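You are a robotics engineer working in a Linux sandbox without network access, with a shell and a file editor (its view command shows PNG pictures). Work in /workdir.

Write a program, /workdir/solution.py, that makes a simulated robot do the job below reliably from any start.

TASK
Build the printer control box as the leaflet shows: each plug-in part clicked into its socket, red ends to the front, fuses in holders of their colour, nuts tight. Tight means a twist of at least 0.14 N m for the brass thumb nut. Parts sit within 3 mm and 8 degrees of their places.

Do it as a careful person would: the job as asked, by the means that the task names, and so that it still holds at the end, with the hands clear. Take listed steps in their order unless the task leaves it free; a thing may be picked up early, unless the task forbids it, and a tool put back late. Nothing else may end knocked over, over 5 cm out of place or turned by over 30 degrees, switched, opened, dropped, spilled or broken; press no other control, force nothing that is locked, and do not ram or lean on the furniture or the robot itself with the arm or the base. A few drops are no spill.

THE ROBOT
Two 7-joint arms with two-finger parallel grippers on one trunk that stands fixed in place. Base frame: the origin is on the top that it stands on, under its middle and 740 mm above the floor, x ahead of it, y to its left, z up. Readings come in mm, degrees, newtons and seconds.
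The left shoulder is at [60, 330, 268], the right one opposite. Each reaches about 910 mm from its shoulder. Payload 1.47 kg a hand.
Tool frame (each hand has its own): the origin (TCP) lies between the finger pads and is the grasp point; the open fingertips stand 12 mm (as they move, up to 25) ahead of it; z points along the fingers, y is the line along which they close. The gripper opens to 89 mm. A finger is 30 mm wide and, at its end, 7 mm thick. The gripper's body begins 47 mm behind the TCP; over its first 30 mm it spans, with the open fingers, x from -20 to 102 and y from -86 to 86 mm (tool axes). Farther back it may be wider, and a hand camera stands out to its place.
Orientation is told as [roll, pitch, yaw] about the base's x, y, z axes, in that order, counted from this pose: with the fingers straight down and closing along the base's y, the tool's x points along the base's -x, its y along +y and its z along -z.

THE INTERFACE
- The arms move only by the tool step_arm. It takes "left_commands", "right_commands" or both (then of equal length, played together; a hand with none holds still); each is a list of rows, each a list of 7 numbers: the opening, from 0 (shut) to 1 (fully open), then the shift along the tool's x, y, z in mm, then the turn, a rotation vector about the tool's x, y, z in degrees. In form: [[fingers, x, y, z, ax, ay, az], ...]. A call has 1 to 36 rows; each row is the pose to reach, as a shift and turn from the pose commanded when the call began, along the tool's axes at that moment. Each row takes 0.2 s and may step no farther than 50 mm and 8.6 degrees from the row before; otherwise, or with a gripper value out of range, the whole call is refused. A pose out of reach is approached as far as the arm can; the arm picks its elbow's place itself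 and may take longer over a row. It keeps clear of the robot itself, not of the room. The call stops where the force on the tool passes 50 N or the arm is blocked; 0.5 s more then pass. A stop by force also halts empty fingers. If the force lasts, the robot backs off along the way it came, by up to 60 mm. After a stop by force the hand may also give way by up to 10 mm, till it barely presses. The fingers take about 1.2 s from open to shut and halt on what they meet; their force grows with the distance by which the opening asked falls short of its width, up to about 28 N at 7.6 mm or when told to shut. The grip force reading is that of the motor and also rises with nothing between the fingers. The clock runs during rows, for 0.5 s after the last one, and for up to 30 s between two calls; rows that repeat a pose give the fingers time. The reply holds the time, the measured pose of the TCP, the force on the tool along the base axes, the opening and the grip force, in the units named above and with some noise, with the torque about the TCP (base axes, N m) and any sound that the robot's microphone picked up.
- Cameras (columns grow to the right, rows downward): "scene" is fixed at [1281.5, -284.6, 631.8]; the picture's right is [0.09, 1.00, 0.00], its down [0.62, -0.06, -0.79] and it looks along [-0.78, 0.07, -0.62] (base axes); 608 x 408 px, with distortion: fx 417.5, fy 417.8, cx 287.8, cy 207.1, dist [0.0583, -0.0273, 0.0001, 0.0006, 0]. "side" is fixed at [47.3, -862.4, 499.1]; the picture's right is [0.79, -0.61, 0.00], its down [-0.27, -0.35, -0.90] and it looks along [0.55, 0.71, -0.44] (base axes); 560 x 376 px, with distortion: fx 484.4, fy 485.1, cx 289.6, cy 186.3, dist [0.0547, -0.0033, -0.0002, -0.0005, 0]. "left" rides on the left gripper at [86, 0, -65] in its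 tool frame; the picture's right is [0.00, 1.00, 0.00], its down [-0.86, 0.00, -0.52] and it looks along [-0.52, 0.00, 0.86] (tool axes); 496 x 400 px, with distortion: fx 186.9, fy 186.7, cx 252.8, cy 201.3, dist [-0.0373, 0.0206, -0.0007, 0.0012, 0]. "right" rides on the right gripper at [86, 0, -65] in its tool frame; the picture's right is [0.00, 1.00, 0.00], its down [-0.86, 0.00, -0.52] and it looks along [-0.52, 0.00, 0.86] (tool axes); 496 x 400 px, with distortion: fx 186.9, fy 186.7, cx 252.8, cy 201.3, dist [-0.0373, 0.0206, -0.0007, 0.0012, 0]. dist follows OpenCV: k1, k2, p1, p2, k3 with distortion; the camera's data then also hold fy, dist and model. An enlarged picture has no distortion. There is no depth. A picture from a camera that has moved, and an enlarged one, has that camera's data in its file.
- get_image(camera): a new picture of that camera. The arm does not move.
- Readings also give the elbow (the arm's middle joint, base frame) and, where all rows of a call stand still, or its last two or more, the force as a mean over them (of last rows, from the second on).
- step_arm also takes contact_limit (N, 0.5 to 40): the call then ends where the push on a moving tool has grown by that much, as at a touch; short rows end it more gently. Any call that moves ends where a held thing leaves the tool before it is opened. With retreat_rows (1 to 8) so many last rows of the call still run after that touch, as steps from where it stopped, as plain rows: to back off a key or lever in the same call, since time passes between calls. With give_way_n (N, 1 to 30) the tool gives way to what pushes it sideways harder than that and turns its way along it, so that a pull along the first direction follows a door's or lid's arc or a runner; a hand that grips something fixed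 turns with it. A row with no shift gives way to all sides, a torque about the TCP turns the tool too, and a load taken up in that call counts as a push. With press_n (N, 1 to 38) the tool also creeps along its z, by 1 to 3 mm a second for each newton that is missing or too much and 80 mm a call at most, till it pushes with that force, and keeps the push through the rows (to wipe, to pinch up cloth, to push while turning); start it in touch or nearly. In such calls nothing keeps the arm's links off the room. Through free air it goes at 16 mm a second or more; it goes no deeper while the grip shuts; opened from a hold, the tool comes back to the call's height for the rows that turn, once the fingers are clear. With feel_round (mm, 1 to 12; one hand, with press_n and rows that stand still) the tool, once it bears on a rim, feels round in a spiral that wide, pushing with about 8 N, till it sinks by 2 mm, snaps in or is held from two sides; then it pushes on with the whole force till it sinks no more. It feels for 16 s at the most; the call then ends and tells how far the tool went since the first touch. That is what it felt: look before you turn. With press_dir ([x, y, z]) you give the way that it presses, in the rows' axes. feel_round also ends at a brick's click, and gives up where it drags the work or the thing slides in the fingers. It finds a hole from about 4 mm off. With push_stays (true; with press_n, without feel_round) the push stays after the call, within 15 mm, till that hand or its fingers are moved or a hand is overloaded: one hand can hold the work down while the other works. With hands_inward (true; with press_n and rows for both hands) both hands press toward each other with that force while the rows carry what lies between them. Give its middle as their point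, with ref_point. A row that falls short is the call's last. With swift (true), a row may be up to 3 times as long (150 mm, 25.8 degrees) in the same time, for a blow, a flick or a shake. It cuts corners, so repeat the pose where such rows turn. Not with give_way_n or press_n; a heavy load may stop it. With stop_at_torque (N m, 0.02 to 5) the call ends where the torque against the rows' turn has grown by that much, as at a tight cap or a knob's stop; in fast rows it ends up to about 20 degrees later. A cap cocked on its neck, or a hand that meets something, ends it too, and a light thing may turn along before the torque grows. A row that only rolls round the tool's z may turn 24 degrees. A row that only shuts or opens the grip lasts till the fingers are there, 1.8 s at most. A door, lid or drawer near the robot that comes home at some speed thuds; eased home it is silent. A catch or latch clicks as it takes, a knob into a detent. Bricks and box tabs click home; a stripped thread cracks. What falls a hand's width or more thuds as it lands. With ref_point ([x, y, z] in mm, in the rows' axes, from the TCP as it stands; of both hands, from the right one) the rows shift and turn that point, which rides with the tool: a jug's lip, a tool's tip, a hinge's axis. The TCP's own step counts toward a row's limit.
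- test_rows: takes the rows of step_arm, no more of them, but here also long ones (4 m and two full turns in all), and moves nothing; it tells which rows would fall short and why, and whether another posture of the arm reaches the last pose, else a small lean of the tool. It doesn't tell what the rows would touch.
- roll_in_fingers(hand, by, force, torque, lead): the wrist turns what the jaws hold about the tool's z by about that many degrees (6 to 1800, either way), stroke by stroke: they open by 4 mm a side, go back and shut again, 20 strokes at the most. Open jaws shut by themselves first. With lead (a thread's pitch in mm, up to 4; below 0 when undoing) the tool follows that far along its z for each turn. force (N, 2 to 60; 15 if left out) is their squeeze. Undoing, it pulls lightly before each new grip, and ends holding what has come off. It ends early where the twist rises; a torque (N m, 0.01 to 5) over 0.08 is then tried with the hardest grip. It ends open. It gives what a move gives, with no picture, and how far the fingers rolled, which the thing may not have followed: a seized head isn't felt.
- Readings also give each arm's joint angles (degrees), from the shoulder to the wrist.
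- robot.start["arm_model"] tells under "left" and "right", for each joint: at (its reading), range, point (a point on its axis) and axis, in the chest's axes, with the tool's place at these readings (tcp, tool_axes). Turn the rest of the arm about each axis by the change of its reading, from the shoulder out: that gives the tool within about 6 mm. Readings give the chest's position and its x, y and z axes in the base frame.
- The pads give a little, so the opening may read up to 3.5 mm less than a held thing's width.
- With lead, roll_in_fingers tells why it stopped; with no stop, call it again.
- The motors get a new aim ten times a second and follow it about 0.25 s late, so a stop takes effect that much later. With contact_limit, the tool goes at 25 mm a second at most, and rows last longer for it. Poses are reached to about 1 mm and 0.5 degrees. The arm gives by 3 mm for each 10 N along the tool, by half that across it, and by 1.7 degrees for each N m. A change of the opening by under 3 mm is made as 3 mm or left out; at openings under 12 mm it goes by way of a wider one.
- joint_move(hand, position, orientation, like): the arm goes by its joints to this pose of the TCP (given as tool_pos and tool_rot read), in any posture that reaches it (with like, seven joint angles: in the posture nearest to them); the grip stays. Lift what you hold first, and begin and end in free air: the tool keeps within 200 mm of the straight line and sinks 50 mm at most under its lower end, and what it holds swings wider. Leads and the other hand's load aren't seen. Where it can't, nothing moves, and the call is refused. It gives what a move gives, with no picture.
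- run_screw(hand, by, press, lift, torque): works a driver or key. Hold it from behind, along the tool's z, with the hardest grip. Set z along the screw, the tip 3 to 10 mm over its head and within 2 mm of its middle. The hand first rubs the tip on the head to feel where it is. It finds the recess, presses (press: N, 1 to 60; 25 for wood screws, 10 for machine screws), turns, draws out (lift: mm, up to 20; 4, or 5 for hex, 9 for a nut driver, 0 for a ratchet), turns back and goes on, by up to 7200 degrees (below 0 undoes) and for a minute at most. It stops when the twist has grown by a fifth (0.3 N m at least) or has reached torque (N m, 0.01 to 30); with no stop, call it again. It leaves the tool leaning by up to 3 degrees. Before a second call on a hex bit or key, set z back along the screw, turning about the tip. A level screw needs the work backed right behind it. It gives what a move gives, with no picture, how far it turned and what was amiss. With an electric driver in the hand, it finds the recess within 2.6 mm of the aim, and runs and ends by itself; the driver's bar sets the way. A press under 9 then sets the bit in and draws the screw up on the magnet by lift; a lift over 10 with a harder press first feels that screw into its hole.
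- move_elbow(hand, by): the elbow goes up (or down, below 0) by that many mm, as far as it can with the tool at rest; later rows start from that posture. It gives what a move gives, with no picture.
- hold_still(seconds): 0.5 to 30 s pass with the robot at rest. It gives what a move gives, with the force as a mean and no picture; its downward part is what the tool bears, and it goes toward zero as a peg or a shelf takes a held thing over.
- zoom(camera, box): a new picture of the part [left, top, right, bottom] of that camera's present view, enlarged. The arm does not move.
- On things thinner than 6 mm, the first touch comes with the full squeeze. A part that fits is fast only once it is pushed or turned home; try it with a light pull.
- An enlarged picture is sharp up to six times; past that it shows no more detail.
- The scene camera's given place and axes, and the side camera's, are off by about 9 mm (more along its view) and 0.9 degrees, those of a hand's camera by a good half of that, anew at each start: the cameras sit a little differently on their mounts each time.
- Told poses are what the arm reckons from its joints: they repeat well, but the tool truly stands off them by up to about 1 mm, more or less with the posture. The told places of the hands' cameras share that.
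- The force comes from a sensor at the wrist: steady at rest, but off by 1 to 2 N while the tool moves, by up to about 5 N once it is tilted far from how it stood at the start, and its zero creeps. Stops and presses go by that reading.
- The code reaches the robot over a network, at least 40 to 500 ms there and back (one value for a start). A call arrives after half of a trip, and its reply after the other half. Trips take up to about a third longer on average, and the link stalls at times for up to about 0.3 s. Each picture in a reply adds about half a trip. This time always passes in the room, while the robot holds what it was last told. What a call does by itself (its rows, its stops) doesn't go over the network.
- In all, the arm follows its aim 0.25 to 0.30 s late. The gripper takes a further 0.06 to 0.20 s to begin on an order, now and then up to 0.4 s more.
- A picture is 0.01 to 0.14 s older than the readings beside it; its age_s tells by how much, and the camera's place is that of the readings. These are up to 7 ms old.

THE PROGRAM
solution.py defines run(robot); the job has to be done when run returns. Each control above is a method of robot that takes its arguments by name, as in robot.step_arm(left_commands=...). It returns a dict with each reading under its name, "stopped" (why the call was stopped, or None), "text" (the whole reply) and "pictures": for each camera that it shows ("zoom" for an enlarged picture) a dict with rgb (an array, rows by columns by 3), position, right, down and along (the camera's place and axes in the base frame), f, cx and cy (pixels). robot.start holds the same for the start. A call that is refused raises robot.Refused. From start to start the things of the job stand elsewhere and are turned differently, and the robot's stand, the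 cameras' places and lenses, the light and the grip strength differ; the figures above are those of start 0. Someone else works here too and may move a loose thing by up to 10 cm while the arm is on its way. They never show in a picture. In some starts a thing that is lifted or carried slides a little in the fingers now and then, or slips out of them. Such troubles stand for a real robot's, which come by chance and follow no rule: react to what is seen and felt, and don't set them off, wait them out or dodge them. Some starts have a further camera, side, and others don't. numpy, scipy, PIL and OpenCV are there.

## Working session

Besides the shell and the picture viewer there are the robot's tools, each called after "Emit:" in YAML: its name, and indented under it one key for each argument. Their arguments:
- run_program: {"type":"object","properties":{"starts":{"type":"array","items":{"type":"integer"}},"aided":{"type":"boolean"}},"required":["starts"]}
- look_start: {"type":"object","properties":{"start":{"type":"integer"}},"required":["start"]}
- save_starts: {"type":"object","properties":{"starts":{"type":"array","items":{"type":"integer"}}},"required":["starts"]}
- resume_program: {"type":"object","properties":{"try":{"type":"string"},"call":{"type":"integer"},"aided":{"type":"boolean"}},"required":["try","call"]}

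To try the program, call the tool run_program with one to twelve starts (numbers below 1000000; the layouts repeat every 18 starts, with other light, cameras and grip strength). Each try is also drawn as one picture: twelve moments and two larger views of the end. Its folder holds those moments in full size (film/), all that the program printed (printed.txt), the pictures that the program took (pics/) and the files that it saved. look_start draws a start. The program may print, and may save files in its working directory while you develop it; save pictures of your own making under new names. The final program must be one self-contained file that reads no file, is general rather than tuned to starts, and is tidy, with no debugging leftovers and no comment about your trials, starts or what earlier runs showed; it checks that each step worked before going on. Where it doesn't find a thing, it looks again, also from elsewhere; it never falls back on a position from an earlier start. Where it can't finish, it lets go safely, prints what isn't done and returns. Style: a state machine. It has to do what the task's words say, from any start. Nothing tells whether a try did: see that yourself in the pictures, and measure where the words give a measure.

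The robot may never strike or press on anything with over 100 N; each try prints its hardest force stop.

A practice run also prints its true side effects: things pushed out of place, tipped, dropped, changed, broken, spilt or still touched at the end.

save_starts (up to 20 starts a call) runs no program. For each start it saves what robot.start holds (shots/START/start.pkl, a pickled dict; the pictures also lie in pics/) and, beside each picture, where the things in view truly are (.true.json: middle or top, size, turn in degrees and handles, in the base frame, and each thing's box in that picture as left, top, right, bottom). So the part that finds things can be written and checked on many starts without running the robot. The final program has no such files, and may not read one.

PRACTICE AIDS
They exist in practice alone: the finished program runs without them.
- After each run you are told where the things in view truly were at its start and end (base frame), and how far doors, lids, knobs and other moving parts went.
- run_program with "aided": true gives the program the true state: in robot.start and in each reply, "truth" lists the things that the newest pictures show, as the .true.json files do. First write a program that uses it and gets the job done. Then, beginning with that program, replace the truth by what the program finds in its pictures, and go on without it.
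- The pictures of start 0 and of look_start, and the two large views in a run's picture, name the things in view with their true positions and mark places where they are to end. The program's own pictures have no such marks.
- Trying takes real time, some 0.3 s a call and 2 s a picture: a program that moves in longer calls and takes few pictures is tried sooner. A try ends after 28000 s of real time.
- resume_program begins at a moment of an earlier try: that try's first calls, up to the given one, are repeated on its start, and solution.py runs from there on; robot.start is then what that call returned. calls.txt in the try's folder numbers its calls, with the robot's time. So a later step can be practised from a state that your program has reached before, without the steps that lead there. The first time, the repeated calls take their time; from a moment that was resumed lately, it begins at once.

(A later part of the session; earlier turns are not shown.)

View /tmp/o.png

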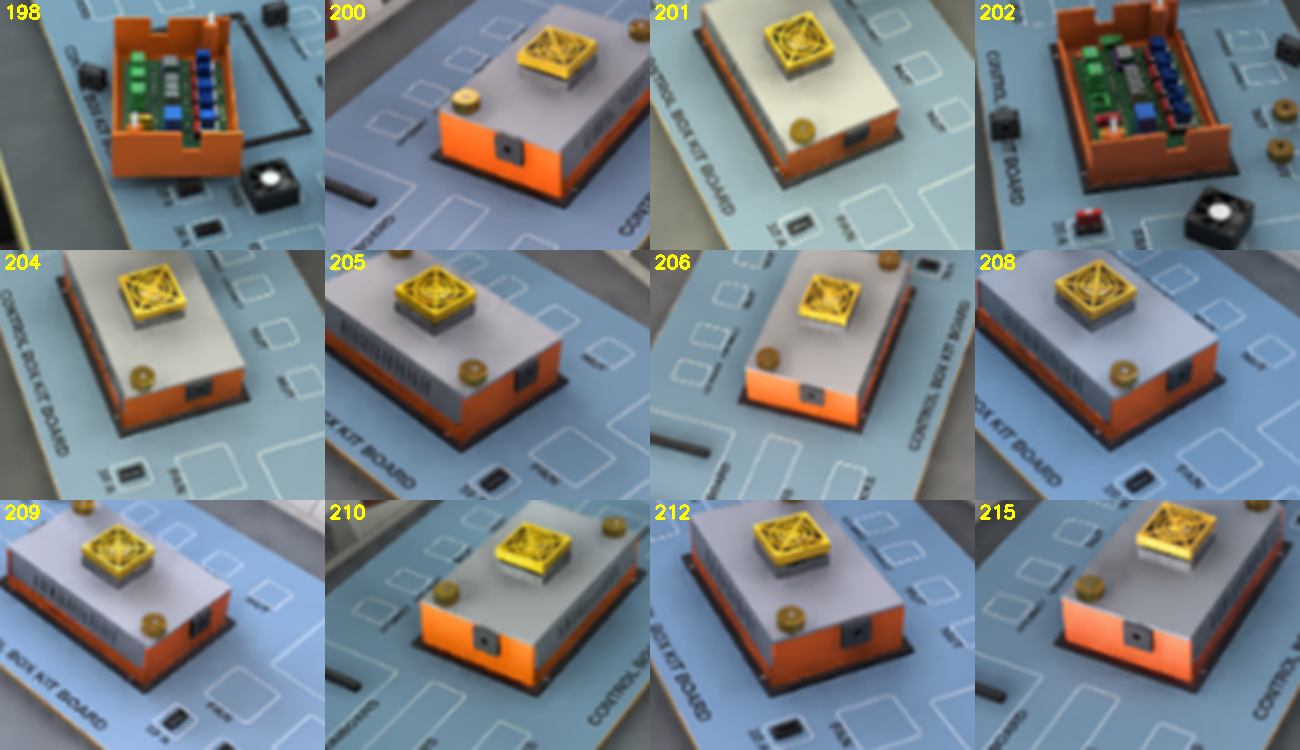

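```bash
cd /workdir && ls && wc -l src/* && df -h . | tail -1
```

```text
dev
pics
runs
shots
solution.py
src
start0
   104 src/a_base.py
    90 src/b_kin.py
   149 src/c_shapes.py
   125 src/d_models.py
   162 src/e_vision.py
    95 src/f_colour.py
    97 src/g_boxes.py
    97 src/g_kinds.py
   155 src/h_search.py
   209 src/j_arm.py
    81 src/k_find.py
   262 src/l_bench.py
    90 src/m_eyes.py
   266 src/n_plan.py
   161 src/o_hands.py
   247 src/p_job.py
  2390 total
/dev/vda        252G   14G   68G  17% /
```

```bash
cd /workdir && cat src/p_job.py
```

```text
# ----------------------------------------------------------------------------
# The job, as a state machine: each state does one step and returns the next
# ----------------------------------------------------------------------------
SURVEYS = ((250, 0), (175, 25), (215, -30), (160, -10))  # heights and spins of the hand
SEATED = 1.8  # the height over its seat up to which a part is taken to be on it
PATIENCE = 12  # setbacks that one place may have


class Job:
    def __init__(self, robot):
        self.robot = robot
        self.arms = [Arm(robot, side) for side in ("left", "right")]
        self.arm = self.bench = self.eyes = self.hands = None
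        self.place = self.thing = self.move = None
        self.setbacks = Counter()  # by place and by part
        self.moves = Counter()  # by place
        self.attempt = None  # the tool's pose for which the hand is making, to take a part or to set it down
        self.surveys = itertools.cycle(SURVEYS)
        self.area = SEARCH_AREA  # where to search next
        self.bearings = []  # from which parts have been looked at
        self.doubted = None  # where the hand's camera last missed a part from above

    def run(self):
        state = self.find_box
        while state:
            try:
                state = state()
            except Setback as setback:
                print(f"{self.place.name if self.place else 'setting up'}: {setback}")
                self.setbacks.update({self.place, self.thing})
                state = partial(self.recover, setback) if self.setbacks[self.place] < PATIENCE else self.finish

    def set_up(self, kit, correction):
        self.arm.correction, self.bench = correction, Bench(kit, [arm.kinematics.shoulder for arm in self.arms])
        self.eyes, self.hands = Eyes(self.arm, self.bench), Hands(self.arm, self.bench)

    def find_box(self):
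        """Finds the box, gives the work to the arm in front of it and looks at it from all sides."""
        pictures, tries = self.robot.start["pictures"], self.setbacks[None]
        if tries:
            pictures = {name: self.robot.get_image(camera=name)["pictures"][name] for name in pictures}
        kit = guess_kit([View(picture) for picture in pictures.values()])
        self.arm, idle = sorted(self.arms, key=lambda arm: apply(inverse(kit), arm.kinematics.shoulder)[1])
        idle.fold_away()
        self.set_up(kit, np.eye(4))
        views = self.eyes.box_views(25 * (tries % 3))
        self.set_up(*fit_walls(views, *fit_outline(views, kit)))
        return partial(self.feel_box, views)

    def feel_box(self, views):
        """Touches the box's floor, as pictures tell its height only roughly."""
        floor = apply(self.bench.kit, BOX_FLOOR) + fingertip(0) * EZ
        tools = [pose(floor, turn(EZ, yaw) @ DOWN) for yaw in range(0, 360, 15)]
        tool = tools[self.eyes.go_to_any([shifted(T, 75 * EZ) for T in tools], 0)]
        self.arm.set_opening(0)
        rise = self.arm.approach(tool, EZ, (18, 7, 1, -5, -9))
        self.hands.rise(80)
        if abs(rise) > 7:
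            raise Setback("the box's floor is not where it was seen")
        return partial(self.calibrate, views, self.bench.kit[2, 3] + rise)

    def calibrate(self, views, level):
        """Looks over the whole table and calibrates the hand's camera on all pictures of the box."""
        survey = self.eyes.survey_views(SEARCH_AREA, *next(self.surveys))
        self.set_up(*fit_walls(views + survey, self.bench.kit, self.arm.correction, level))
        self.bench.ground = Ground(self.bench.kit, survey)
        return partial(self.take_stock, survey)

    def search(self):
        """Looks for the parts that are unaccounted for, each time from elsewhere."""
        area, self.area = self.area, SEARCH_AREA
        return partial(self.take_stock, self.eyes.survey_views(area, *next(self.surveys)))

    def take_stock(self, views):
        self.bench.discover(views)
        if not self.place and any(map(self.bench.lacking, KINDS.values())) and self.setbacks[None] < 2:
            raise Setback("not all parts are in view")
        return self.choose

    def choose(self):
        """Takes up a place of the leaflet's next step, and a part for it."""
        self.place, self.thing = next((place for place in self.bench.places if not place.part), None), None
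        if not self.place:
            return self.finish
        due = [place for place in self.bench.places if not place.part and place.step == self.place.step]
        ranks = {(place, thing): (min(distance(thing.pose, place.pose), 25), self.setbacks[thing] // 2, tilt_of(thing.pose) > 30, -thing.score)
                 for place in due for thing in self.bench.loose() if thing.kind is place.kind}
        if not ranks:
            raise Lost("no such part is in view")
        self.place, self.thing = min(ranks, key=ranks.get)
        return self.inspect

    def inspect(self, then=None):
        """Looks closely at how the part lies."""
        thing, bench, views, guesses = self.thing, self.bench, [], [self.thing.pose]
        for leeway in (10, 30):
            views += self.eyes.close_views(thing, self.bearings, leeway + 12)
            bench.screen(views, [thing])
            floors = bench.floors(thing.kind, thing.middle, leeway)
            found, thing.score = search_pose(thing.kind, views, bench.ground, thing.middle, leeway, floors, guesses=guesses)
            guesses.append(found)
            if thing.score > FOUND + 0.2:
                break
        if thing.score < FOUND or any(distance(found, twin.pose) < 8 for twin in bench.of_kind(thing.kind) if twin is not thing):
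            bench.mistaken.append(thing)
            raise Lost("the part is not where it was seen")
        thing.pose = bench.at_rest(thing.kind, found) if thing.staged else found
        return then or self.plan

    def plan(self):
        """Works out the part's next move; a neighbour that is in the way is moved first."""
        thing = self.thing
        self.moves[self.place] += 1
        if self.moves[self.place] > 4 + 2 * self.setbacks[self.place]:
            raise Setback("the part has been moved often and is not fitted yet")
        self.move = next_move(self.arm.kinematics, self.bench, thing, self.place)
        if self.move:
            return self.reach
        gaps = {other: other.boxes.clearance(thing.boxes, enough=60.0)[0] for other in self.bench.loose() if other is not thing}
        neighbours = [other for other in gaps if gaps[other] < 60 and self.setbacks[other] < self.setbacks[thing]]
        if not neighbours:
            raise Setback("no grasp reaches the part")
        self.thing = min(neighbours, key=gaps.get)
        self.setbacks.update({self.place, self.thing})
        return self.inspect

    def reach(self):
        """Brings the open fingers over the part and makes sure that it is still there."""
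        thing, move, tool = self.thing, self.move, self.move.start @ self.move.grasp
        self.attempt, as_gripped = tool, inverse(thing.pose) @ move.start
        self.arm.set_opening(move.opening)
        self.arm.travel(shifted(tool, HOVER * way_out(tool)), self.bench.obstacles(), move.postures[0])
        confirmed = self.doubted is not None and np.linalg.norm(self.doubted - thing.middle) < 3
        if not self.hands.refind(thing) and not confirmed:
            self.doubted = thing.middle
            raise Setback("the part is not seen under the hand")
        thing.pose = thing.pose @ as_gripped
        return self.grip

    def grip(self):
        self.hands.grip(self.thing, self.move)
        self.attempt, self.arm.clicked = None, False
        if self.move.place is self.place and self.place.has(self.thing, self.place.joint.inside):
            return self.seat
        self.hands.lift()
        return self.insert if self.move.place else self.set_down

    def set_down(self):
        self.attempt = self.move.target @ self.move.grasp
        self.hands.carry(self.move, 25)
        if self.arm.approach(self.move.target @ self.hands.grasp, EZ, (3, -6), 2.5) > 12:
            raise Setback("the part met something above the board")
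        self.attempt, self.thing.staged = None, True
        self.hands.let_go()
        self.hands.rise()
        return self.inspect if self.thing.kind is self.place.kind else self.choose

    def put_back(self):
        self.hands.rise(20)
        self.move = Planner(self.arm.kinematics, self.bench, self.thing).put_back(self.move, self.arm.joints)
        return self.set_down()

    def insert(self):
        place = self.move.place
        self.hands.carry(self.move, place.joint.mouth + 12)
        for _ in range(3):
            if self.hands.insert(place):
                return self.seat
            self.arm.shift(14 * EZ, stride=3)
            self.hands.study_hold()
        raise Setback("the part does not find its way in")

    def seat(self):
        """Presses the held part onto its seat, or screws it down, and lets go."""
        place = self.move.place
        self.hands.push(place.joint.forces[1:2])
        if place.joint.fit == "thread":
            self.hands.tighten(place.seat_for(self.thing))
        self.hands.let_go()
        self.hands.rise()
        if place is not self.place:
            return self.inspect
        return self.push_home if place.joint.forces and not self.arm.clicked else self.verify

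    def push_home(self):
        self.hands.push_home(self.thing.kind, self.place.seat_for(self.thing), self.place.joint.forces[2:])
        return self.verify

    def verify(self):
        """A part counts as fitted once it was heard to click in, or is seen on its seat."""
        thing, place = self.thing, self.place
        thing.pose = place.seat_for(thing)
        if place.joint.fit == "snap":
            if self.arm.clicked:
                return self.tick_off
            if self.setbacks[place] < 2:
                raise Setback("the part did not click")
        self.arm.set_opening(max(self.arm.opening, 44))
        if self.hands.refind(thing, (0.7, 0.7, 3), (3, 3, 3)) and place.has(thing, SEATED):
            return self.tick_off
        return partial(self.inspect, self.tick_off)

    def tick_off(self):
        if not self.place.has(self.thing, SEATED):
            raise Setback("the part is not on its seat")
        self.place.part, self.thing.pose = self.thing, self.place.seat_for(self.thing)
        return self.choose

    def recover(self, setback):
        """Puts down what the hand holds, or searches for what has gone astray."""
        if not (self.bench and self.bench.ground):
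            return self.find_box
        if self.attempt is not None:
            self.bench.mishaps.append(self.attempt)
            self.attempt = None
        if self.hands.held and self.hands.holds():
            return self.put_back
        trail = [self.thing.middle] if self.thing and isinstance(setback, Lost) else []
        if self.hands.held:
            trail = [self.move.start[:3, 3], self.arm.tool[:3, 3]]
            self.hands.let_go()
        if self.arm.bulk().at(self.arm.tool).clearance(self.bench.obstacles())[0] < 12:
            self.hands.rise()
        if trail:
            self.bench.things.remove(self.thing)
            self.thing, trail = None, apply(self.bench.to_kit, trail)[:, :2]
            self.area = np.clip([trail.min(0) - 135, trail.max(0) + 135], *SEARCH_AREA)
        return self.choose if self.thing else self.search

    def finish(self):
        """Lets go, takes the hand clear and tells what is not done."""
        if self.hands:
            with suppress(Setback):
                if self.hands.held and self.hands.holds():
                    self.put_back()
            with suppress(Setback):
                if self.hands.held:
                    self.arm.shift(-200 * EZ, stride=4, contact_limit=3)
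                    self.hands.let_go()
                self.hands.rise()
                self.arm.line(self.arm.raised(self.arm.aim, self.bench.kit[2, 3] + 220))
        undone = [place.name for place in (self.bench.places if self.bench else leaflet_places(None)) if not place.part]
        print(f"Not done: {', '.join(undone)}." if undone else "The control box is built.")


def run(robot):
    Job(robot).run()
```

```bash
cd /workdir && cat src/a_base.py src/j_arm.py
```

```text
import itertools
import re
from collections import Counter
from contextlib import suppress
from dataclasses import dataclass, field, replace
from functools import cache, cached_property, lru_cache, partial

import cv2
import numpy as np
from scipy import ndimage
from scipy.linalg import block_diag
from scipy.optimize import least_squares
from scipy.spatial import ConvexHull
from scipy.spatial.transform import Rotation

# ----------------------------------------------------------------------------
# Poses: 4 x 4 matrices, millimetres and degrees
# ----------------------------------------------------------------------------
EX, EY, EZ = np.eye(3)
DOWN = np.diag([-1.0, 1.0, -1.0])  # the tool's axes at roll = pitch = yaw = 0


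def turn(axis, degrees):
    return Rotation.from_rotvec(np.asarray(axis, float) * np.radians(degrees)).as_matrix()


def pose(position=(0, 0, 0), axes=None):
    result = np.eye(4)
    result[:3, 3] = position
    if axes is not None:
        result[:3, :3] = axes
    return result


def inverse(T):
    return pose(-T[:3, :3].T @ T[:3, 3], T[:3, :3].T)


def apply(T, points):
    return np.asarray(points, float) @ T[:3, :3].T + T[:3, 3]


def shifted(T, offset):
    """T moved by an offset given in the base frame."""
    return pose(T[:3, 3] + offset, T[:3, :3])


def unit(v):
    return v / max(np.linalg.norm(v), 1e-9)


def turn_vector(axes):
    return Rotation.from_matrix(axes).as_rotvec(degrees=True)


def angle_between(A, B):
    cosine = (np.sum(A[:3, :3] * B[:3, :3]) - 1) / 2
    return np.degrees(np.arccos(np.clip(cosine, -1, 1)))


def distance(A, B):
    return np.linalg.norm(A[:3, 3] - B[:3, 3])


def heading(v):
    return np.degrees(np.arctan2(v[1], v[0]))


def tilt_of(T):
    return np.degrees(np.arccos(np.clip(T[2, 2], -1, 1)))


def swing(a, b):
    """The smallest turn that takes direction a to direction b."""
    a, b = unit(np.asarray(a, float)), unit(np.asarray(b, float))
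    axis = np.cross(a, b)
    if np.linalg.norm(axis) < 1e-6:
        axis = np.cross(a, EX if abs(a[0]) < 0.9 else EY)
    return turn(unit(axis), np.degrees(np.arccos(np.clip(a @ b, -1, 1))))


def between(A, B, share):
    step = turn_vector(A[:3, :3].T @ B[:3, :3])
    return pose(A[:3, 3] + share * (B[:3, 3] - A[:3, 3]), A[:3, :3] @ turn(step, share))


def nudge(step):
    """The pose for a small step: three shifts, then a turn vector in radians."""
    return pose(step[:3], Rotation.from_rotvec(step[3:6]).as_matrix())


def grid(xs, ys, z=0.0):
    x, y = np.meshgrid(xs, ys)
    return np.stack([x, y, np.broadcast_to(z, x.shape)], -1)


class Setback(Exception):
    """A step did not work out; the state machine decides what follows."""


class Lost(Setback):
    """The part is not where it should be, and has to be searched for."""


# ----------------------------------------------------------------------------
# Moving one arm
# ----------------------------------------------------------------------------
OUTWARD_BEND = 0.49  # how far the loaded arm gives outward for each millimetre that it gives upward


class Arm:
    """One arm with its hand and camera; poses are those of the TCP in the base frame."""

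    def __init__(self, robot, side):
        self.robot, self.side = robot, side
        self.kinematics = Kinematics(robot.start, side)
        self.readings = dict(robot.start)
        self.lens = {name: value for name, value in robot.start["pictures"][side].items() if name != "rgb"}
        self.picture_size = np.array(robot.start["pictures"][side]["rgb"].shape[1::-1])
        self.mount = inverse(self.tool) @ told_pose(self.lens)
        self.aim = self.tool
        self.opening = FULL_OPENING
        self.correction = np.eye(4)  # from the camera's told pose to its true one
        self.load = None  # boxes of what the hand holds, in the tool's frame
        self.idle_force = np.zeros(3)  # what the wrist read when it last touched nothing
        self.stopped = None
        self.clicked = False

    def reading(self, name):
        return np.array(self.readings[f"{self.side}_{name}"], float)

    @property
    def tool(self):
        return pose(self.reading("tool_pos"), Rotation.from_euler("xyz", self.reading("tool_rot"), degrees=True).as_matrix() @ DOWN)

    @property
    def joints(self):
        return self.reading("joint angles")

    @property
    def width(self):
        return float(self.reading("grip_width"))

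    @property
    def force(self):
        return self.reading("contact_force")

    def outward(self, T):
        return (T[:3, 3] - self.kinematics.shoulder) * (1, 1, 0)

    def call(self, control, **arguments):
        try:
            reply = getattr(self.robot, control)(**arguments)
        except self.robot.Refused as refusal:
            raise Setback(f"{control} was refused: {refusal}") from refusal
        self.readings.update(reply)
        self.stopped = reply.get("stopped")
        self.clicked |= bool(re.search("heard:.*(snap|click)", reply["text"]))
        return reply

    def play(self, poses, **options):
        """Runs the poses as rows; whether they ran to their end."""
        for first in range(0, len(poses), 36):
            batch, back = poses[first:first + 36], inverse(self.aim)
            steps = [back @ T for T in batch]
            rows = [[float(v) for v in (self.opening / FULL_OPENING, *s[:3, 3], *turn_vector(s[:3, :3]))] for s in steps]
            self.call("step_arm", **{f"{self.side}_commands": rows}, **options)
            astray = distance(self.tool, batch[-1]) > 12 or angle_between(self.tool, batch[-1]) > 4
            self.aim = self.tool if self.stopped or astray or "press_n" in options else batch[-1]
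            if self.stopped or astray:
                return False
        return True

    def line(self, *goals, stride=40.0, rest=0, **options):
        """Goes straight through the goals; whether it got there."""
        poses = [self.aim]
        for goal in goals:
            start = poses[-1]
            count = int(max(distance(start, goal) / stride, angle_between(start, goal) / 8.0)) + 1
            poses += [between(start, goal, (k + 1) / count) for k in range(count)]
        return self.play(poses[1:] + poses[-1:] * rest, **options)

    def shift(self, offset, **options):
        return self.line(shifted(self.aim, offset), **options)

    def approach(self, goal, way, heights, touch=3.5):
        """Closes in on a goal, leg by leg, taking out what the joints' friction leaves; how far short of it the tool ends."""
        self.idle_force, bias = self.force, np.zeros(3)
        for height in heights:
            wanted = shifted(goal, height * way)
            if not self.line(shifted(wanted, bias), stride=np.clip(distance(wanted, self.aim) / 6, 1, 4), contact_limit=touch):
                break
            bias += 0.6 * (wanted[:3, 3] - self.tool[:3, 3])
        return (self.tool[:3, 3] - goal[:3, 3]) @ way

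    def press(self, force, path=()):
        """Pushes down gently, either sliding along a level path or giving way to all sides."""
        options = {"press_n": float(max(force + self.idle_force[2], 1)), "press_dir": (-self.aim[2, :3]).tolist()}
        if len(path):
            self.play([pose((x, y, self.aim[2, 3]), self.aim[:3, :3]) for x, y, _ in path], **options)
        else:
            self.play([self.aim] * 6, give_way_n=1.5, **options)

    def bear(self, force):
        """Bears straight down on what the tool rests on; the aim moves aslant, since the arm bends outward under a load."""
        way = unit(-EZ - OUTWARD_BEND * unit(self.outward(self.aim)))
        relieved = shifted(self.aim, 0.3 * (self.force - self.idle_force) * (1, 1, 0))
        push = np.clip(-(force * EZ + self.idle_force) @ way, 1, 38)
        self.play([relieved] * 6, press_n=float(push), press_dir=(way @ self.aim[:3, :3]).tolist())

    def set_opening(self, opening):
        opening = float(np.clip(opening, 0, FULL_OPENING))
        if abs(opening - self.opening) > 0.5:
            self.opening = opening
            self.play([self.aim])

    def swing_to(self, goal, joints, halvings=3):
        """Turns the joints evenly into a posture, in pieces along which the tool keeps near a straight line."""
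        postures = np.linspace(self.joints, joints, 9)
        tools = self.kinematics.chain(postures)[2]
        bulge = tools[:, :3, 3] - np.linspace(tools[0, :3, 3], tools[-1, :3, 3], 9)
        if not halvings or (np.abs(bulge).max() < 100 and bulge[:, 2].min() > -35):
            rotation = Rotation.from_matrix(goal[:3, :3] @ DOWN).as_euler("xyz", degrees=True)
            try:
                self.call("joint_move", hand=self.side, position=goal[:3, 3].tolist(), orientation=rotation.tolist(), like=joints.tolist())
            except Setback:
                if not halvings:
                    if not self.line(goal, stride=20):
                        raise
                    return
            else:
                self.aim = self.tool if self.stopped or distance(self.tool, goal) > 4 else goal
                if self.aim is not goal:
                    raise Setback(f"the arm did not get there: {self.stopped}")
                return
        self.swing_to(tools[4], postures[4], halvings - 1)
        self.swing_to(goal, joints, halvings - 1)

    def fold_away(self):
        """Raises the forearm, which leaves the upper arm where it stands."""
        postures = self.joints + np.arange(0, 100, 5.0)[:, None] * np.array([0, 0, 0, -1, 0, 1, 0])
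        postures = np.clip(postures, self.kinematics.limits[:, 0] + 8, self.kinematics.limits[:, 1] - [8, 8, 8, 8, 8, 50, 8])
        postures[:, :3] = self.joints[:3]
        points, _, tools = self.kinematics.chain(postures)
        best = np.argmax(np.minimum(points[:, 4, 2] - points[:, 3, 2], 300))
        self.swing_to(tools[best], postures[best])

    def bulk(self):
        hand = hand_boxes(self.width)
        return hand if self.load is None else Boxes.join([hand, self.load])

    def raised(self, T, level):
        """T lifted to a level, and drawn toward the middle of the arm's reach."""
        outward = self.outward(T)
        drift = np.interp(np.linalg.norm(outward), (200, 300, 620, 800), (0.5, 0, 0, -0.6))
        return shifted(T, max(level - T[2, 3], 0) * (EZ + drift * unit(outward)))

    def sweep_is_clear(self, start, end, obstacles, margin):
        count = int(np.abs(end - start) @ [1, 1, 0.7, 0.7, 0.4, 0.4, 0.2] / 3) + 2
        points, _, tools = self.kinematics.chain(np.linspace(start, end, count))
        bulk = self.bulk()
        return all(bulk.at(tools[k]).clearance(obstacles, enough=margin + 1)[0] > margin for k in range(-1, count - 1)) and all(
            link_boxes(points[k]).clearance(obstacles, enough=1.0)[0] > -25 for k in range(2, count - 1, 3))

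    def route(self, start, start_joints, goal, joints, obstacles, margin):
        """The lowest pair of poses over start and goal between which the arm swings freely."""
        low, high = sorted((start[2, 3], goal[2, 3]))
        for level in [low + rise for rise in (0, 30, 70) if low + rise < high] + [high + rise for rise in (0, 25, 50, 90, 150)]:
            ends = [self.raised(T, level) for T in (start, goal)]
            postures, reached = self.kinematics.solve(ends, np.array([start_joints, joints]), margin=1.0)
            if reached.all() and np.abs(postures[1] - joints)[::2].max() < 35 and self.sweep_is_clear(*postures, obstacles, margin):
                return (*ends, postures[1], goal)
        return None

    def travel(self, goal, obstacles, like):
        """Rises as far as needed, swings over into a posture like the given one and comes down on the goal."""
        postures, reached = self.kinematics.solve([goal, goal], [like, self.kinematics.elbow_up(goal[None])[0]], 20, 4.0)
        if not reached.any():
            raise Setback("the pose is out of reach")
        joints = postures[np.argmax(reached)]
        halfway = np.array([0, 0, 0, 115, 0, 65, 0]) + (self.joints + joints) / 2 * [1, 0, 0, 0, 0, 0, 1]
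        via = self.kinematics.chain(halfway)[2][0]
        stops = [(self.aim, self.joints), (via, halfway), (goal, joints)]
        for margin, path in ((10, stops[::2]), (10, stops), (2, stops[::2]), (2, stops), (-8, stops)):
            legs = [self.route(*a, *b, obstacles, margin) for a, b in zip(path, path[1:])]
            if all(legs):
                break
        else:
            raise Setback("there is no clear way")
        for over_start, over_end, posture, end in legs:
            if distance(over_start, self.aim) > 1 and not self.line(over_start):
                raise Setback(f"the arm could not rise: {self.stopped}")
            self.swing_to(over_end, posture)
            if distance(over_end, end) > 1 and not self.line(end):
                raise Setback(f"the arm could not come down: {self.stopped}")

    def look(self, points, border=4.0):
        """An enlarged picture of the hand's camera that takes in the points."""
        lens, size = self.lens, self.picture_size
        local = apply(inverse(self.tool @ self.mount @ self.correction), points)
        depth = np.maximum(local[:, 2:], 20)
        flat = np.clip(local[:, :2] / depth, -1.4, 1.4)
        squared = np.minimum(np.sum(flat**2, 1, keepdims=True), 2.0)
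        k1, k2 = lens.get("dist", (0, 0))[:2]
        pixels = (lens["cx"], lens["cy"]) + lens["f"] * flat * (1 + k1 * squared + k2 * squared**2)
        low, high = (pixels - lens["f"] * border / depth).min(0), (pixels + lens["f"] * border / depth).max(0)
        half = size / 2 * np.clip(np.max((high - low) / size), 1 / 6, 1)
        middle = np.clip((low + high) / 2, half, size - half)
        box = [int(round(v)) for v in (*(middle - half), *(middle + half))]
        picture = self.call("zoom", camera=self.side, box=box)["pictures"]["zoom"]
        return View(picture, self.correction, told_pose(picture) @ inverse(self.mount), self.width)
```

```bash
cd /workdir && cat src/o_hands.py src/m_eyes.py
```

```text
# ----------------------------------------------------------------------------
# Handling: taking a part, setting it down, fitting it and pushing it home
# ----------------------------------------------------------------------------
WORLD = np.eye(4)
WIGGLE = np.array([min(k / 12, 1, (22 - k) / 3) * turn(EZ, 45 * k) @ EX for k in range(1, 23)])  # a spiral out and back in
SLIDES = lattice((0,), (0,), (-1.5, -3, -5, -8))
TILTS = (0, -8, 8, -18, 18)
THREAD_LEAD = 0.8
NUT_TORQUE = 0.22  # N m; tight is 0.14


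class Hands:
    def __init__(self, arm, bench):
        self.arm, self.bench = arm, bench
        self.held = None  # the part between the fingers
        self.grasp = None  # the tool in its frame
        self.width = 0.0

    def rise(self, by=HOVER):
        self.arm.shift(by * way_out(self.arm.aim), stride=10)

    def refind(self, thing, shifts=(3, 3, 0.3), turns=(1, 1, 3)):
        """Moves a part to where one more picture shows it; whether it does."""
        view = self.arm.look(thing.corners, 10)
        self.bench.screen([view], [thing])
        found, edges = fit_edges(thing.kind.shape, thing.pose, [view], (8,) + REACHES, doubts(thing.pose, WORLD, shifts, turns), thing.pose)
        thing.score = edges + 0.5 * Clues(view, self.bench.ground, thing.kind, thing.middle, 0).colour_score(found)
        if edges < 0.22 or thing.score < FOUND - 0.1:
            return False
        thing.pose = found
        return True

    def refind_host(self, place):
        host = place.carrier
        view = self.arm.look(host.corners, 4)
        others = [thing.boxes.grown(0.5) for thing in self.bench.things if thing is not host]
        view.screens = Boxes.join([view.hand.grown(1), *others] + [self.bench.box.boxes] * (host is not self.bench.box))
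        prior = doubts(host.pose, WORLD, (2, 2, 0.4), (0.1, 0.1, 1))
        starts = [shifted(host.pose, 1.2 * way) for way in (0 * EX, EX, -EX, EY, -EY)]
        found, host.score = best_fit(fit_edges(host.kind.shape, T, [view], REACHES, prior, host.pose) for T in starts)
        if host.score > 0.3:
            host.pose = found

    def grip(self, thing, move):
        arm, tool = self.arm, thing.pose @ move.grasp
        out = way_out(tool)
        top = np.max((thing.corners - apply(tool, fingertip(move.opening) * EZ)) @ out) + PAD_HALF_WIDTH * abs(tool[2, 0])
        grazing = hand_boxes(move.opening, move.width).at(tool).clearance(self.bench.floor, -1.5 * out[None])[0] < 0
        short = arm.approach(tool, out, (np.clip(top + 2, 7, HOVER - 4), 3, -2.5 * grazing))
        if short > 3:
            raise Setback(f"the fingers met something {short:.0f} mm above their grasp")
        if arm.stopped:
            arm.shift((0.7 + fingertip(max(move.width, 18)) - fingertip(max(move.opening, 18))) * out)
        arm.set_opening(0)
        self.held, self.width = thing, move.width
        self.grasp = move.grasp @ pose(apply(inverse(tool), arm.tool[:3, 3]) * (1, 0, 1))
        if not self.holds():
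            self.bench.mistaken.append(thing)
            raise Lost("the fingers shut on nothing")
        if move.place and not self.holds_squarely():
            self.let_go()
            raise Setback("the fingers did not shut on the part as planned")

    def holds(self):
        return self.arm.width > 2

    def holds_squarely(self):
        return -3.5 < self.arm.width - self.width < 1.8

    def study_hold(self):
        """Measures how the part sits in the fingers; it may have slid down or tilted."""
        arm, thing = self.arm, self.held
        thing.pose = arm.tool @ inverse(self.grasp)
        if not self.holds():
            raise Lost("the part has slipped out of the fingers")
        view = arm.look(thing.corners, 7)
        expected, pads = view.tool @ inverse(self.grasp), view.tool @ pose((0, 0, fingertip(arm.width) - 4))

        def fit(T, sag, handicap):
            found, score = fit_edges(thing.kind.shape, T, [view], (8, 6) + REACHES, doubts(T, view.tool, (2, 2, sag), (0.3, 8, 0.3)), T)
            return found, score - handicap

        fits = [fit(shifted(pads @ pose(axes=turn(EY, tilt)) @ inverse(pads) @ expected, slide), 3, 0.08) for slide in SLIDES for tilt in TILTS]
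        thing.pose, thing.score = best_fit(fits + [fit(expected, 0.3, 0)])
        if thing.score > 0.2:
            self.grasp = inverse(thing.pose) @ view.tool
        arm.load = thing.kind.boxes.at(inverse(self.grasp))

    def lift(self):
        self.arm.shift(6 * way_out(self.arm.aim), stride=3)
        self.rise()
        self.study_hold()

    def carry(self, move, height):
        self.arm.travel(shifted(move.target @ self.grasp, height * EZ), self.bench.obstacles([self.held]), move.postures[1])
        self.study_hold()

    def let_go(self):
        """Opens the fingers as far as there is room, up to 5 mm a side."""
        arm, others = self.arm, self.bench.standing([self.held])
        self.held.pose = arm.tool @ inverse(self.grasp)
        gaps = [gap for gap in (5, 4, 3) if hand_boxes(arm.width + 2 * gap).at(arm.tool).clearance(others)[0] > 1]
        self.held = arm.load = None
        if not arm.opening:
            arm.set_opening(opening_for(arm.width, max(gaps, default=RELEASE_GAP)))

    def insert(self, place):
        """Lowers the held part into a place; where it meets the rim, it is wiggled until it sinks in."""
        arm, joint = self.arm, place.joint
        if not self.holds_squarely() or self.held.score < 0.2:
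            raise Setback("the part does not sit squarely in the fingers")
        self.refind_host(place)
        goal = place.seat_for(self.held) @ self.grasp
        rim = arm.approach(goal, EZ, (joint.mouth + 6, joint.mouth + 2, joint.mouth - 3, -4))

        def is_over(height):
            return self.holds() and not arm.clicked and arm.tool[2, 3] - goal[2, 3] > height

        for k, (force, radius) in enumerate(((3, 1.6), (4, 2.6))):
            if is_over(max(joint.inside, rim - 1.5)):
                arm.press(force, goal[:3, 3] + radius * WIGGLE)
            if is_over(joint.inside):
                self.push(joint.forces[k:k + 1])
        if not self.holds():
            raise Lost("the part has slipped out of the fingers")
        return not is_over(joint.inside)

    def push(self, forces):
        """Pushes down harder and harder until a click is heard, and eases off."""
        self.arm.press(6)
        for force in forces:
            if not self.arm.clicked:
                self.arm.bear(force)
        self.arm.bear(1)

    def push_home(self, kind, seat, forces):
        """Pushes with shut fingers on the top of a part that stands over its seat."""
        arm, handle = self.arm, kind.handles[0]
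        top = apply(seat, (*(handle.low + handle.high)[:2] / 2, handle.high[2]))
        tool = pose(top + fingertip(0) * EZ, swing(arm.aim[:3, 2], -EZ) @ arm.aim[:3, :3])
        arm.set_opening(0)
        if not -2.5 < arm.approach(tool, EZ, (13, 6, -3.5)) < 7:
            raise Setback("the fingertips did not meet the part's top where it should be")
        self.push(forces)
        self.rise()

    def tighten(self, seat):
        """Rolls the nut down its stud until the twist says that it is tight."""
        arm, lowest = self.arm, (seat @ self.grasp)[2, 3]
        for _ in range(8):
            arm.call("roll_in_fingers", hand=arm.side, by=900, force=20, torque=NUT_TORQUE, lead=THREAD_LEAD)
            arm.aim, arm.opening, height = arm.tool, arm.width, arm.tool[2, 3] - lowest
            if not self.holds():
                raise Lost("the nut has come off its stud")
            if "rose to the torque asked for" in (arm.stopped or ""):
                return
            if height < -1:
                arm.shift(-height * EZ)
        raise Setback("the nut does not get tight")


# ----------------------------------------------------------------------------
# Looking with the hand's camera
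# ----------------------------------------------------------------------------
# (lean of the line of sight, tilt of the tool, cost)
STANCES = ((35, 0, 0), (42, 18, 8), (52, 38, 20), (62, 52, 35), (22, -12, 25), (68, 62, 60))
# (bearing from the arm's own, lean, tilt, distance)
CALIBRATION_VIEWS = ((-130, 25, 0, 230), (-70, 45, 30, 230), (-10, 15, -5, 200), (20, 50, 40, 260), (70, 40, 15, 220), (130, 25, 0, 230))


def angle_apart(a, b):
    return np.abs((np.asarray(a) - b + 180) % 360 - 180)


class Eyes:
    """Takes the hand's camera to where it sees what is asked for."""

    def __init__(self, arm, bench):
        self.arm, self.bench = arm, bench

    def go_to_any(self, goals, costs, suits=lambda goal: True):
        """Goes to the cheapest goal that the arm can take and opens the fingers out of the view; the goal's index."""
        obstacles, bulk = self.bench.obstacles(), hand_boxes(FULL_OPENING, self.arm.width)
        joints, strains = self.arm.kinematics.take_up(goals, 12.0)
        order = np.argsort(np.array(costs) + 5 * strains + 0.15 * np.abs(joints - self.arm.joints).max(1))
        fit = (k for k in order if strains[k] < np.inf and bulk.at(goals[k]).clearance(obstacles)[0] > 12
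               and link_boxes(self.arm.kinematics.chain(joints[k])[0][0]).clearance(obstacles, enough=1.0)[0] > -15 and suits(goals[k]))
        for k in itertools.islice(fit, 5):
            try:
                self.arm.travel(goals[k], obstacles, joints[k])
                self.arm.set_opening(FULL_OPENING)
                return k
            except Setback:
                continue
        raise Setback("there is no place to look from")

    def stand_to_see(self, target, away, bearing_cost, stances=STANCES, without=()):
        choices = list(itertools.product(range(0, 360, 15), stances))
        goals = []
        for bearing, (lean, tilt, _) in choices:
            axes = turn(EZ, bearing) @ turn(EY, -tilt) @ DOWN
            goals.append(pose(target + away * turn(EZ, bearing) @ turn(EY, -lean) @ EZ - axes @ CAMERA_MOUNT[:3, 3], axes))
        screens, rim = self.bench.standing(without), target + lattice((-8, 8), (-8, 8), (0,))
        hidden = [screens.hides(rim, (goal @ CAMERA_MOUNT)[:3, 3]).mean() if without else 0 for goal in goals]
        costs = [bearing_cost(bearing) + stance[2] + 150 * share for (bearing, stance), share in zip(choices, hidden)]
        return choices[self.go_to_any(goals, costs)][0]

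    def box_views(self, spin):
        kit, views = self.bench.kit, []
        outward = heading(kit[:3, 3] - self.arm.kinematics.shoulder) + spin
        for bearing, lean, tilt, away in CALIBRATION_VIEWS:
            self.stand_to_see(apply(kit, (0, 0, 20)), away, partial(angle_apart, outward + bearing), ((lean, tilt, 0), (25, 0, 30)))
            views.append(self.arm.look(apply(kit, block("", 180, 110, (0, 55)).corners), 25))
        return views

    def close_views(self, thing, bearings, border):
        """Two pictures of a part from sides other than the given bearings, which are added to."""
        radius, views = thing.kind.shape.radius, []

        def sameness(bearing):
            return sum(weight * max(80 - angle_apart(bearing, used), 0) for used, weight in zip(bearings[::-1], (1.5, 0.6, 0.6)))

        for _ in range(2):
            bearings.append(self.stand_to_see(thing.middle, 145 + 0.6 * radius, sameness, without=[thing]))
            views.append(self.arm.look(thing.corners, border))
        return views

    def survey_views(self, area, height, spin):
        """Pictures of an area, tile by tile, from stations along the kit board, facing its back and then its front."""
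        kit, views, size = self.bench.kit, [], area[1] - area[0]
        counts = np.ceil(size / (0.85 * height + 35))
        tiles = lattice(*(low + (np.arange(count) + 0.5) * side / count for low, side, count in zip(area[0], size, counts)), (0,))
        count = np.ceil(size[0] / (1.4 * height))
        stations = area[:, 0].mean() + 0.88 * size[0] * ((np.arange(count) + 0.5) / count - 0.5)
        shares = np.linspace(1, 0.4, 9)
        for x, facing in [(x, 1) for x in stations] + [(x, -1) for x in stations[::-1]]:
            spot = np.array([x, 0.4 * area[:, 1].mean() - 35 * facing, 0])
            goals = [kit @ pose(share * spot + height * EZ, turn(EZ, 90 * facing + spin) @ DOWN) for share in shares]
            try:
                self.go_to_any(goals, -1000 * shares, lambda goal: np.linalg.norm(self.arm.outward(goal)) > 235)
            except Setback:
                continue
            views.append(self.arm.look(apply(kit, tiles), 200))
            for tile in tiles:
                if np.linalg.norm((apply(kit, tile) - views[-1].eye)[:2]) < height + 110:
                    views.append(self.arm.look(apply(kit, block("", *(size / counts + 6), (-12, 0)).corners + tile), 0))
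        if not views:
            raise Setback("there is no place to look from")
        return views
```

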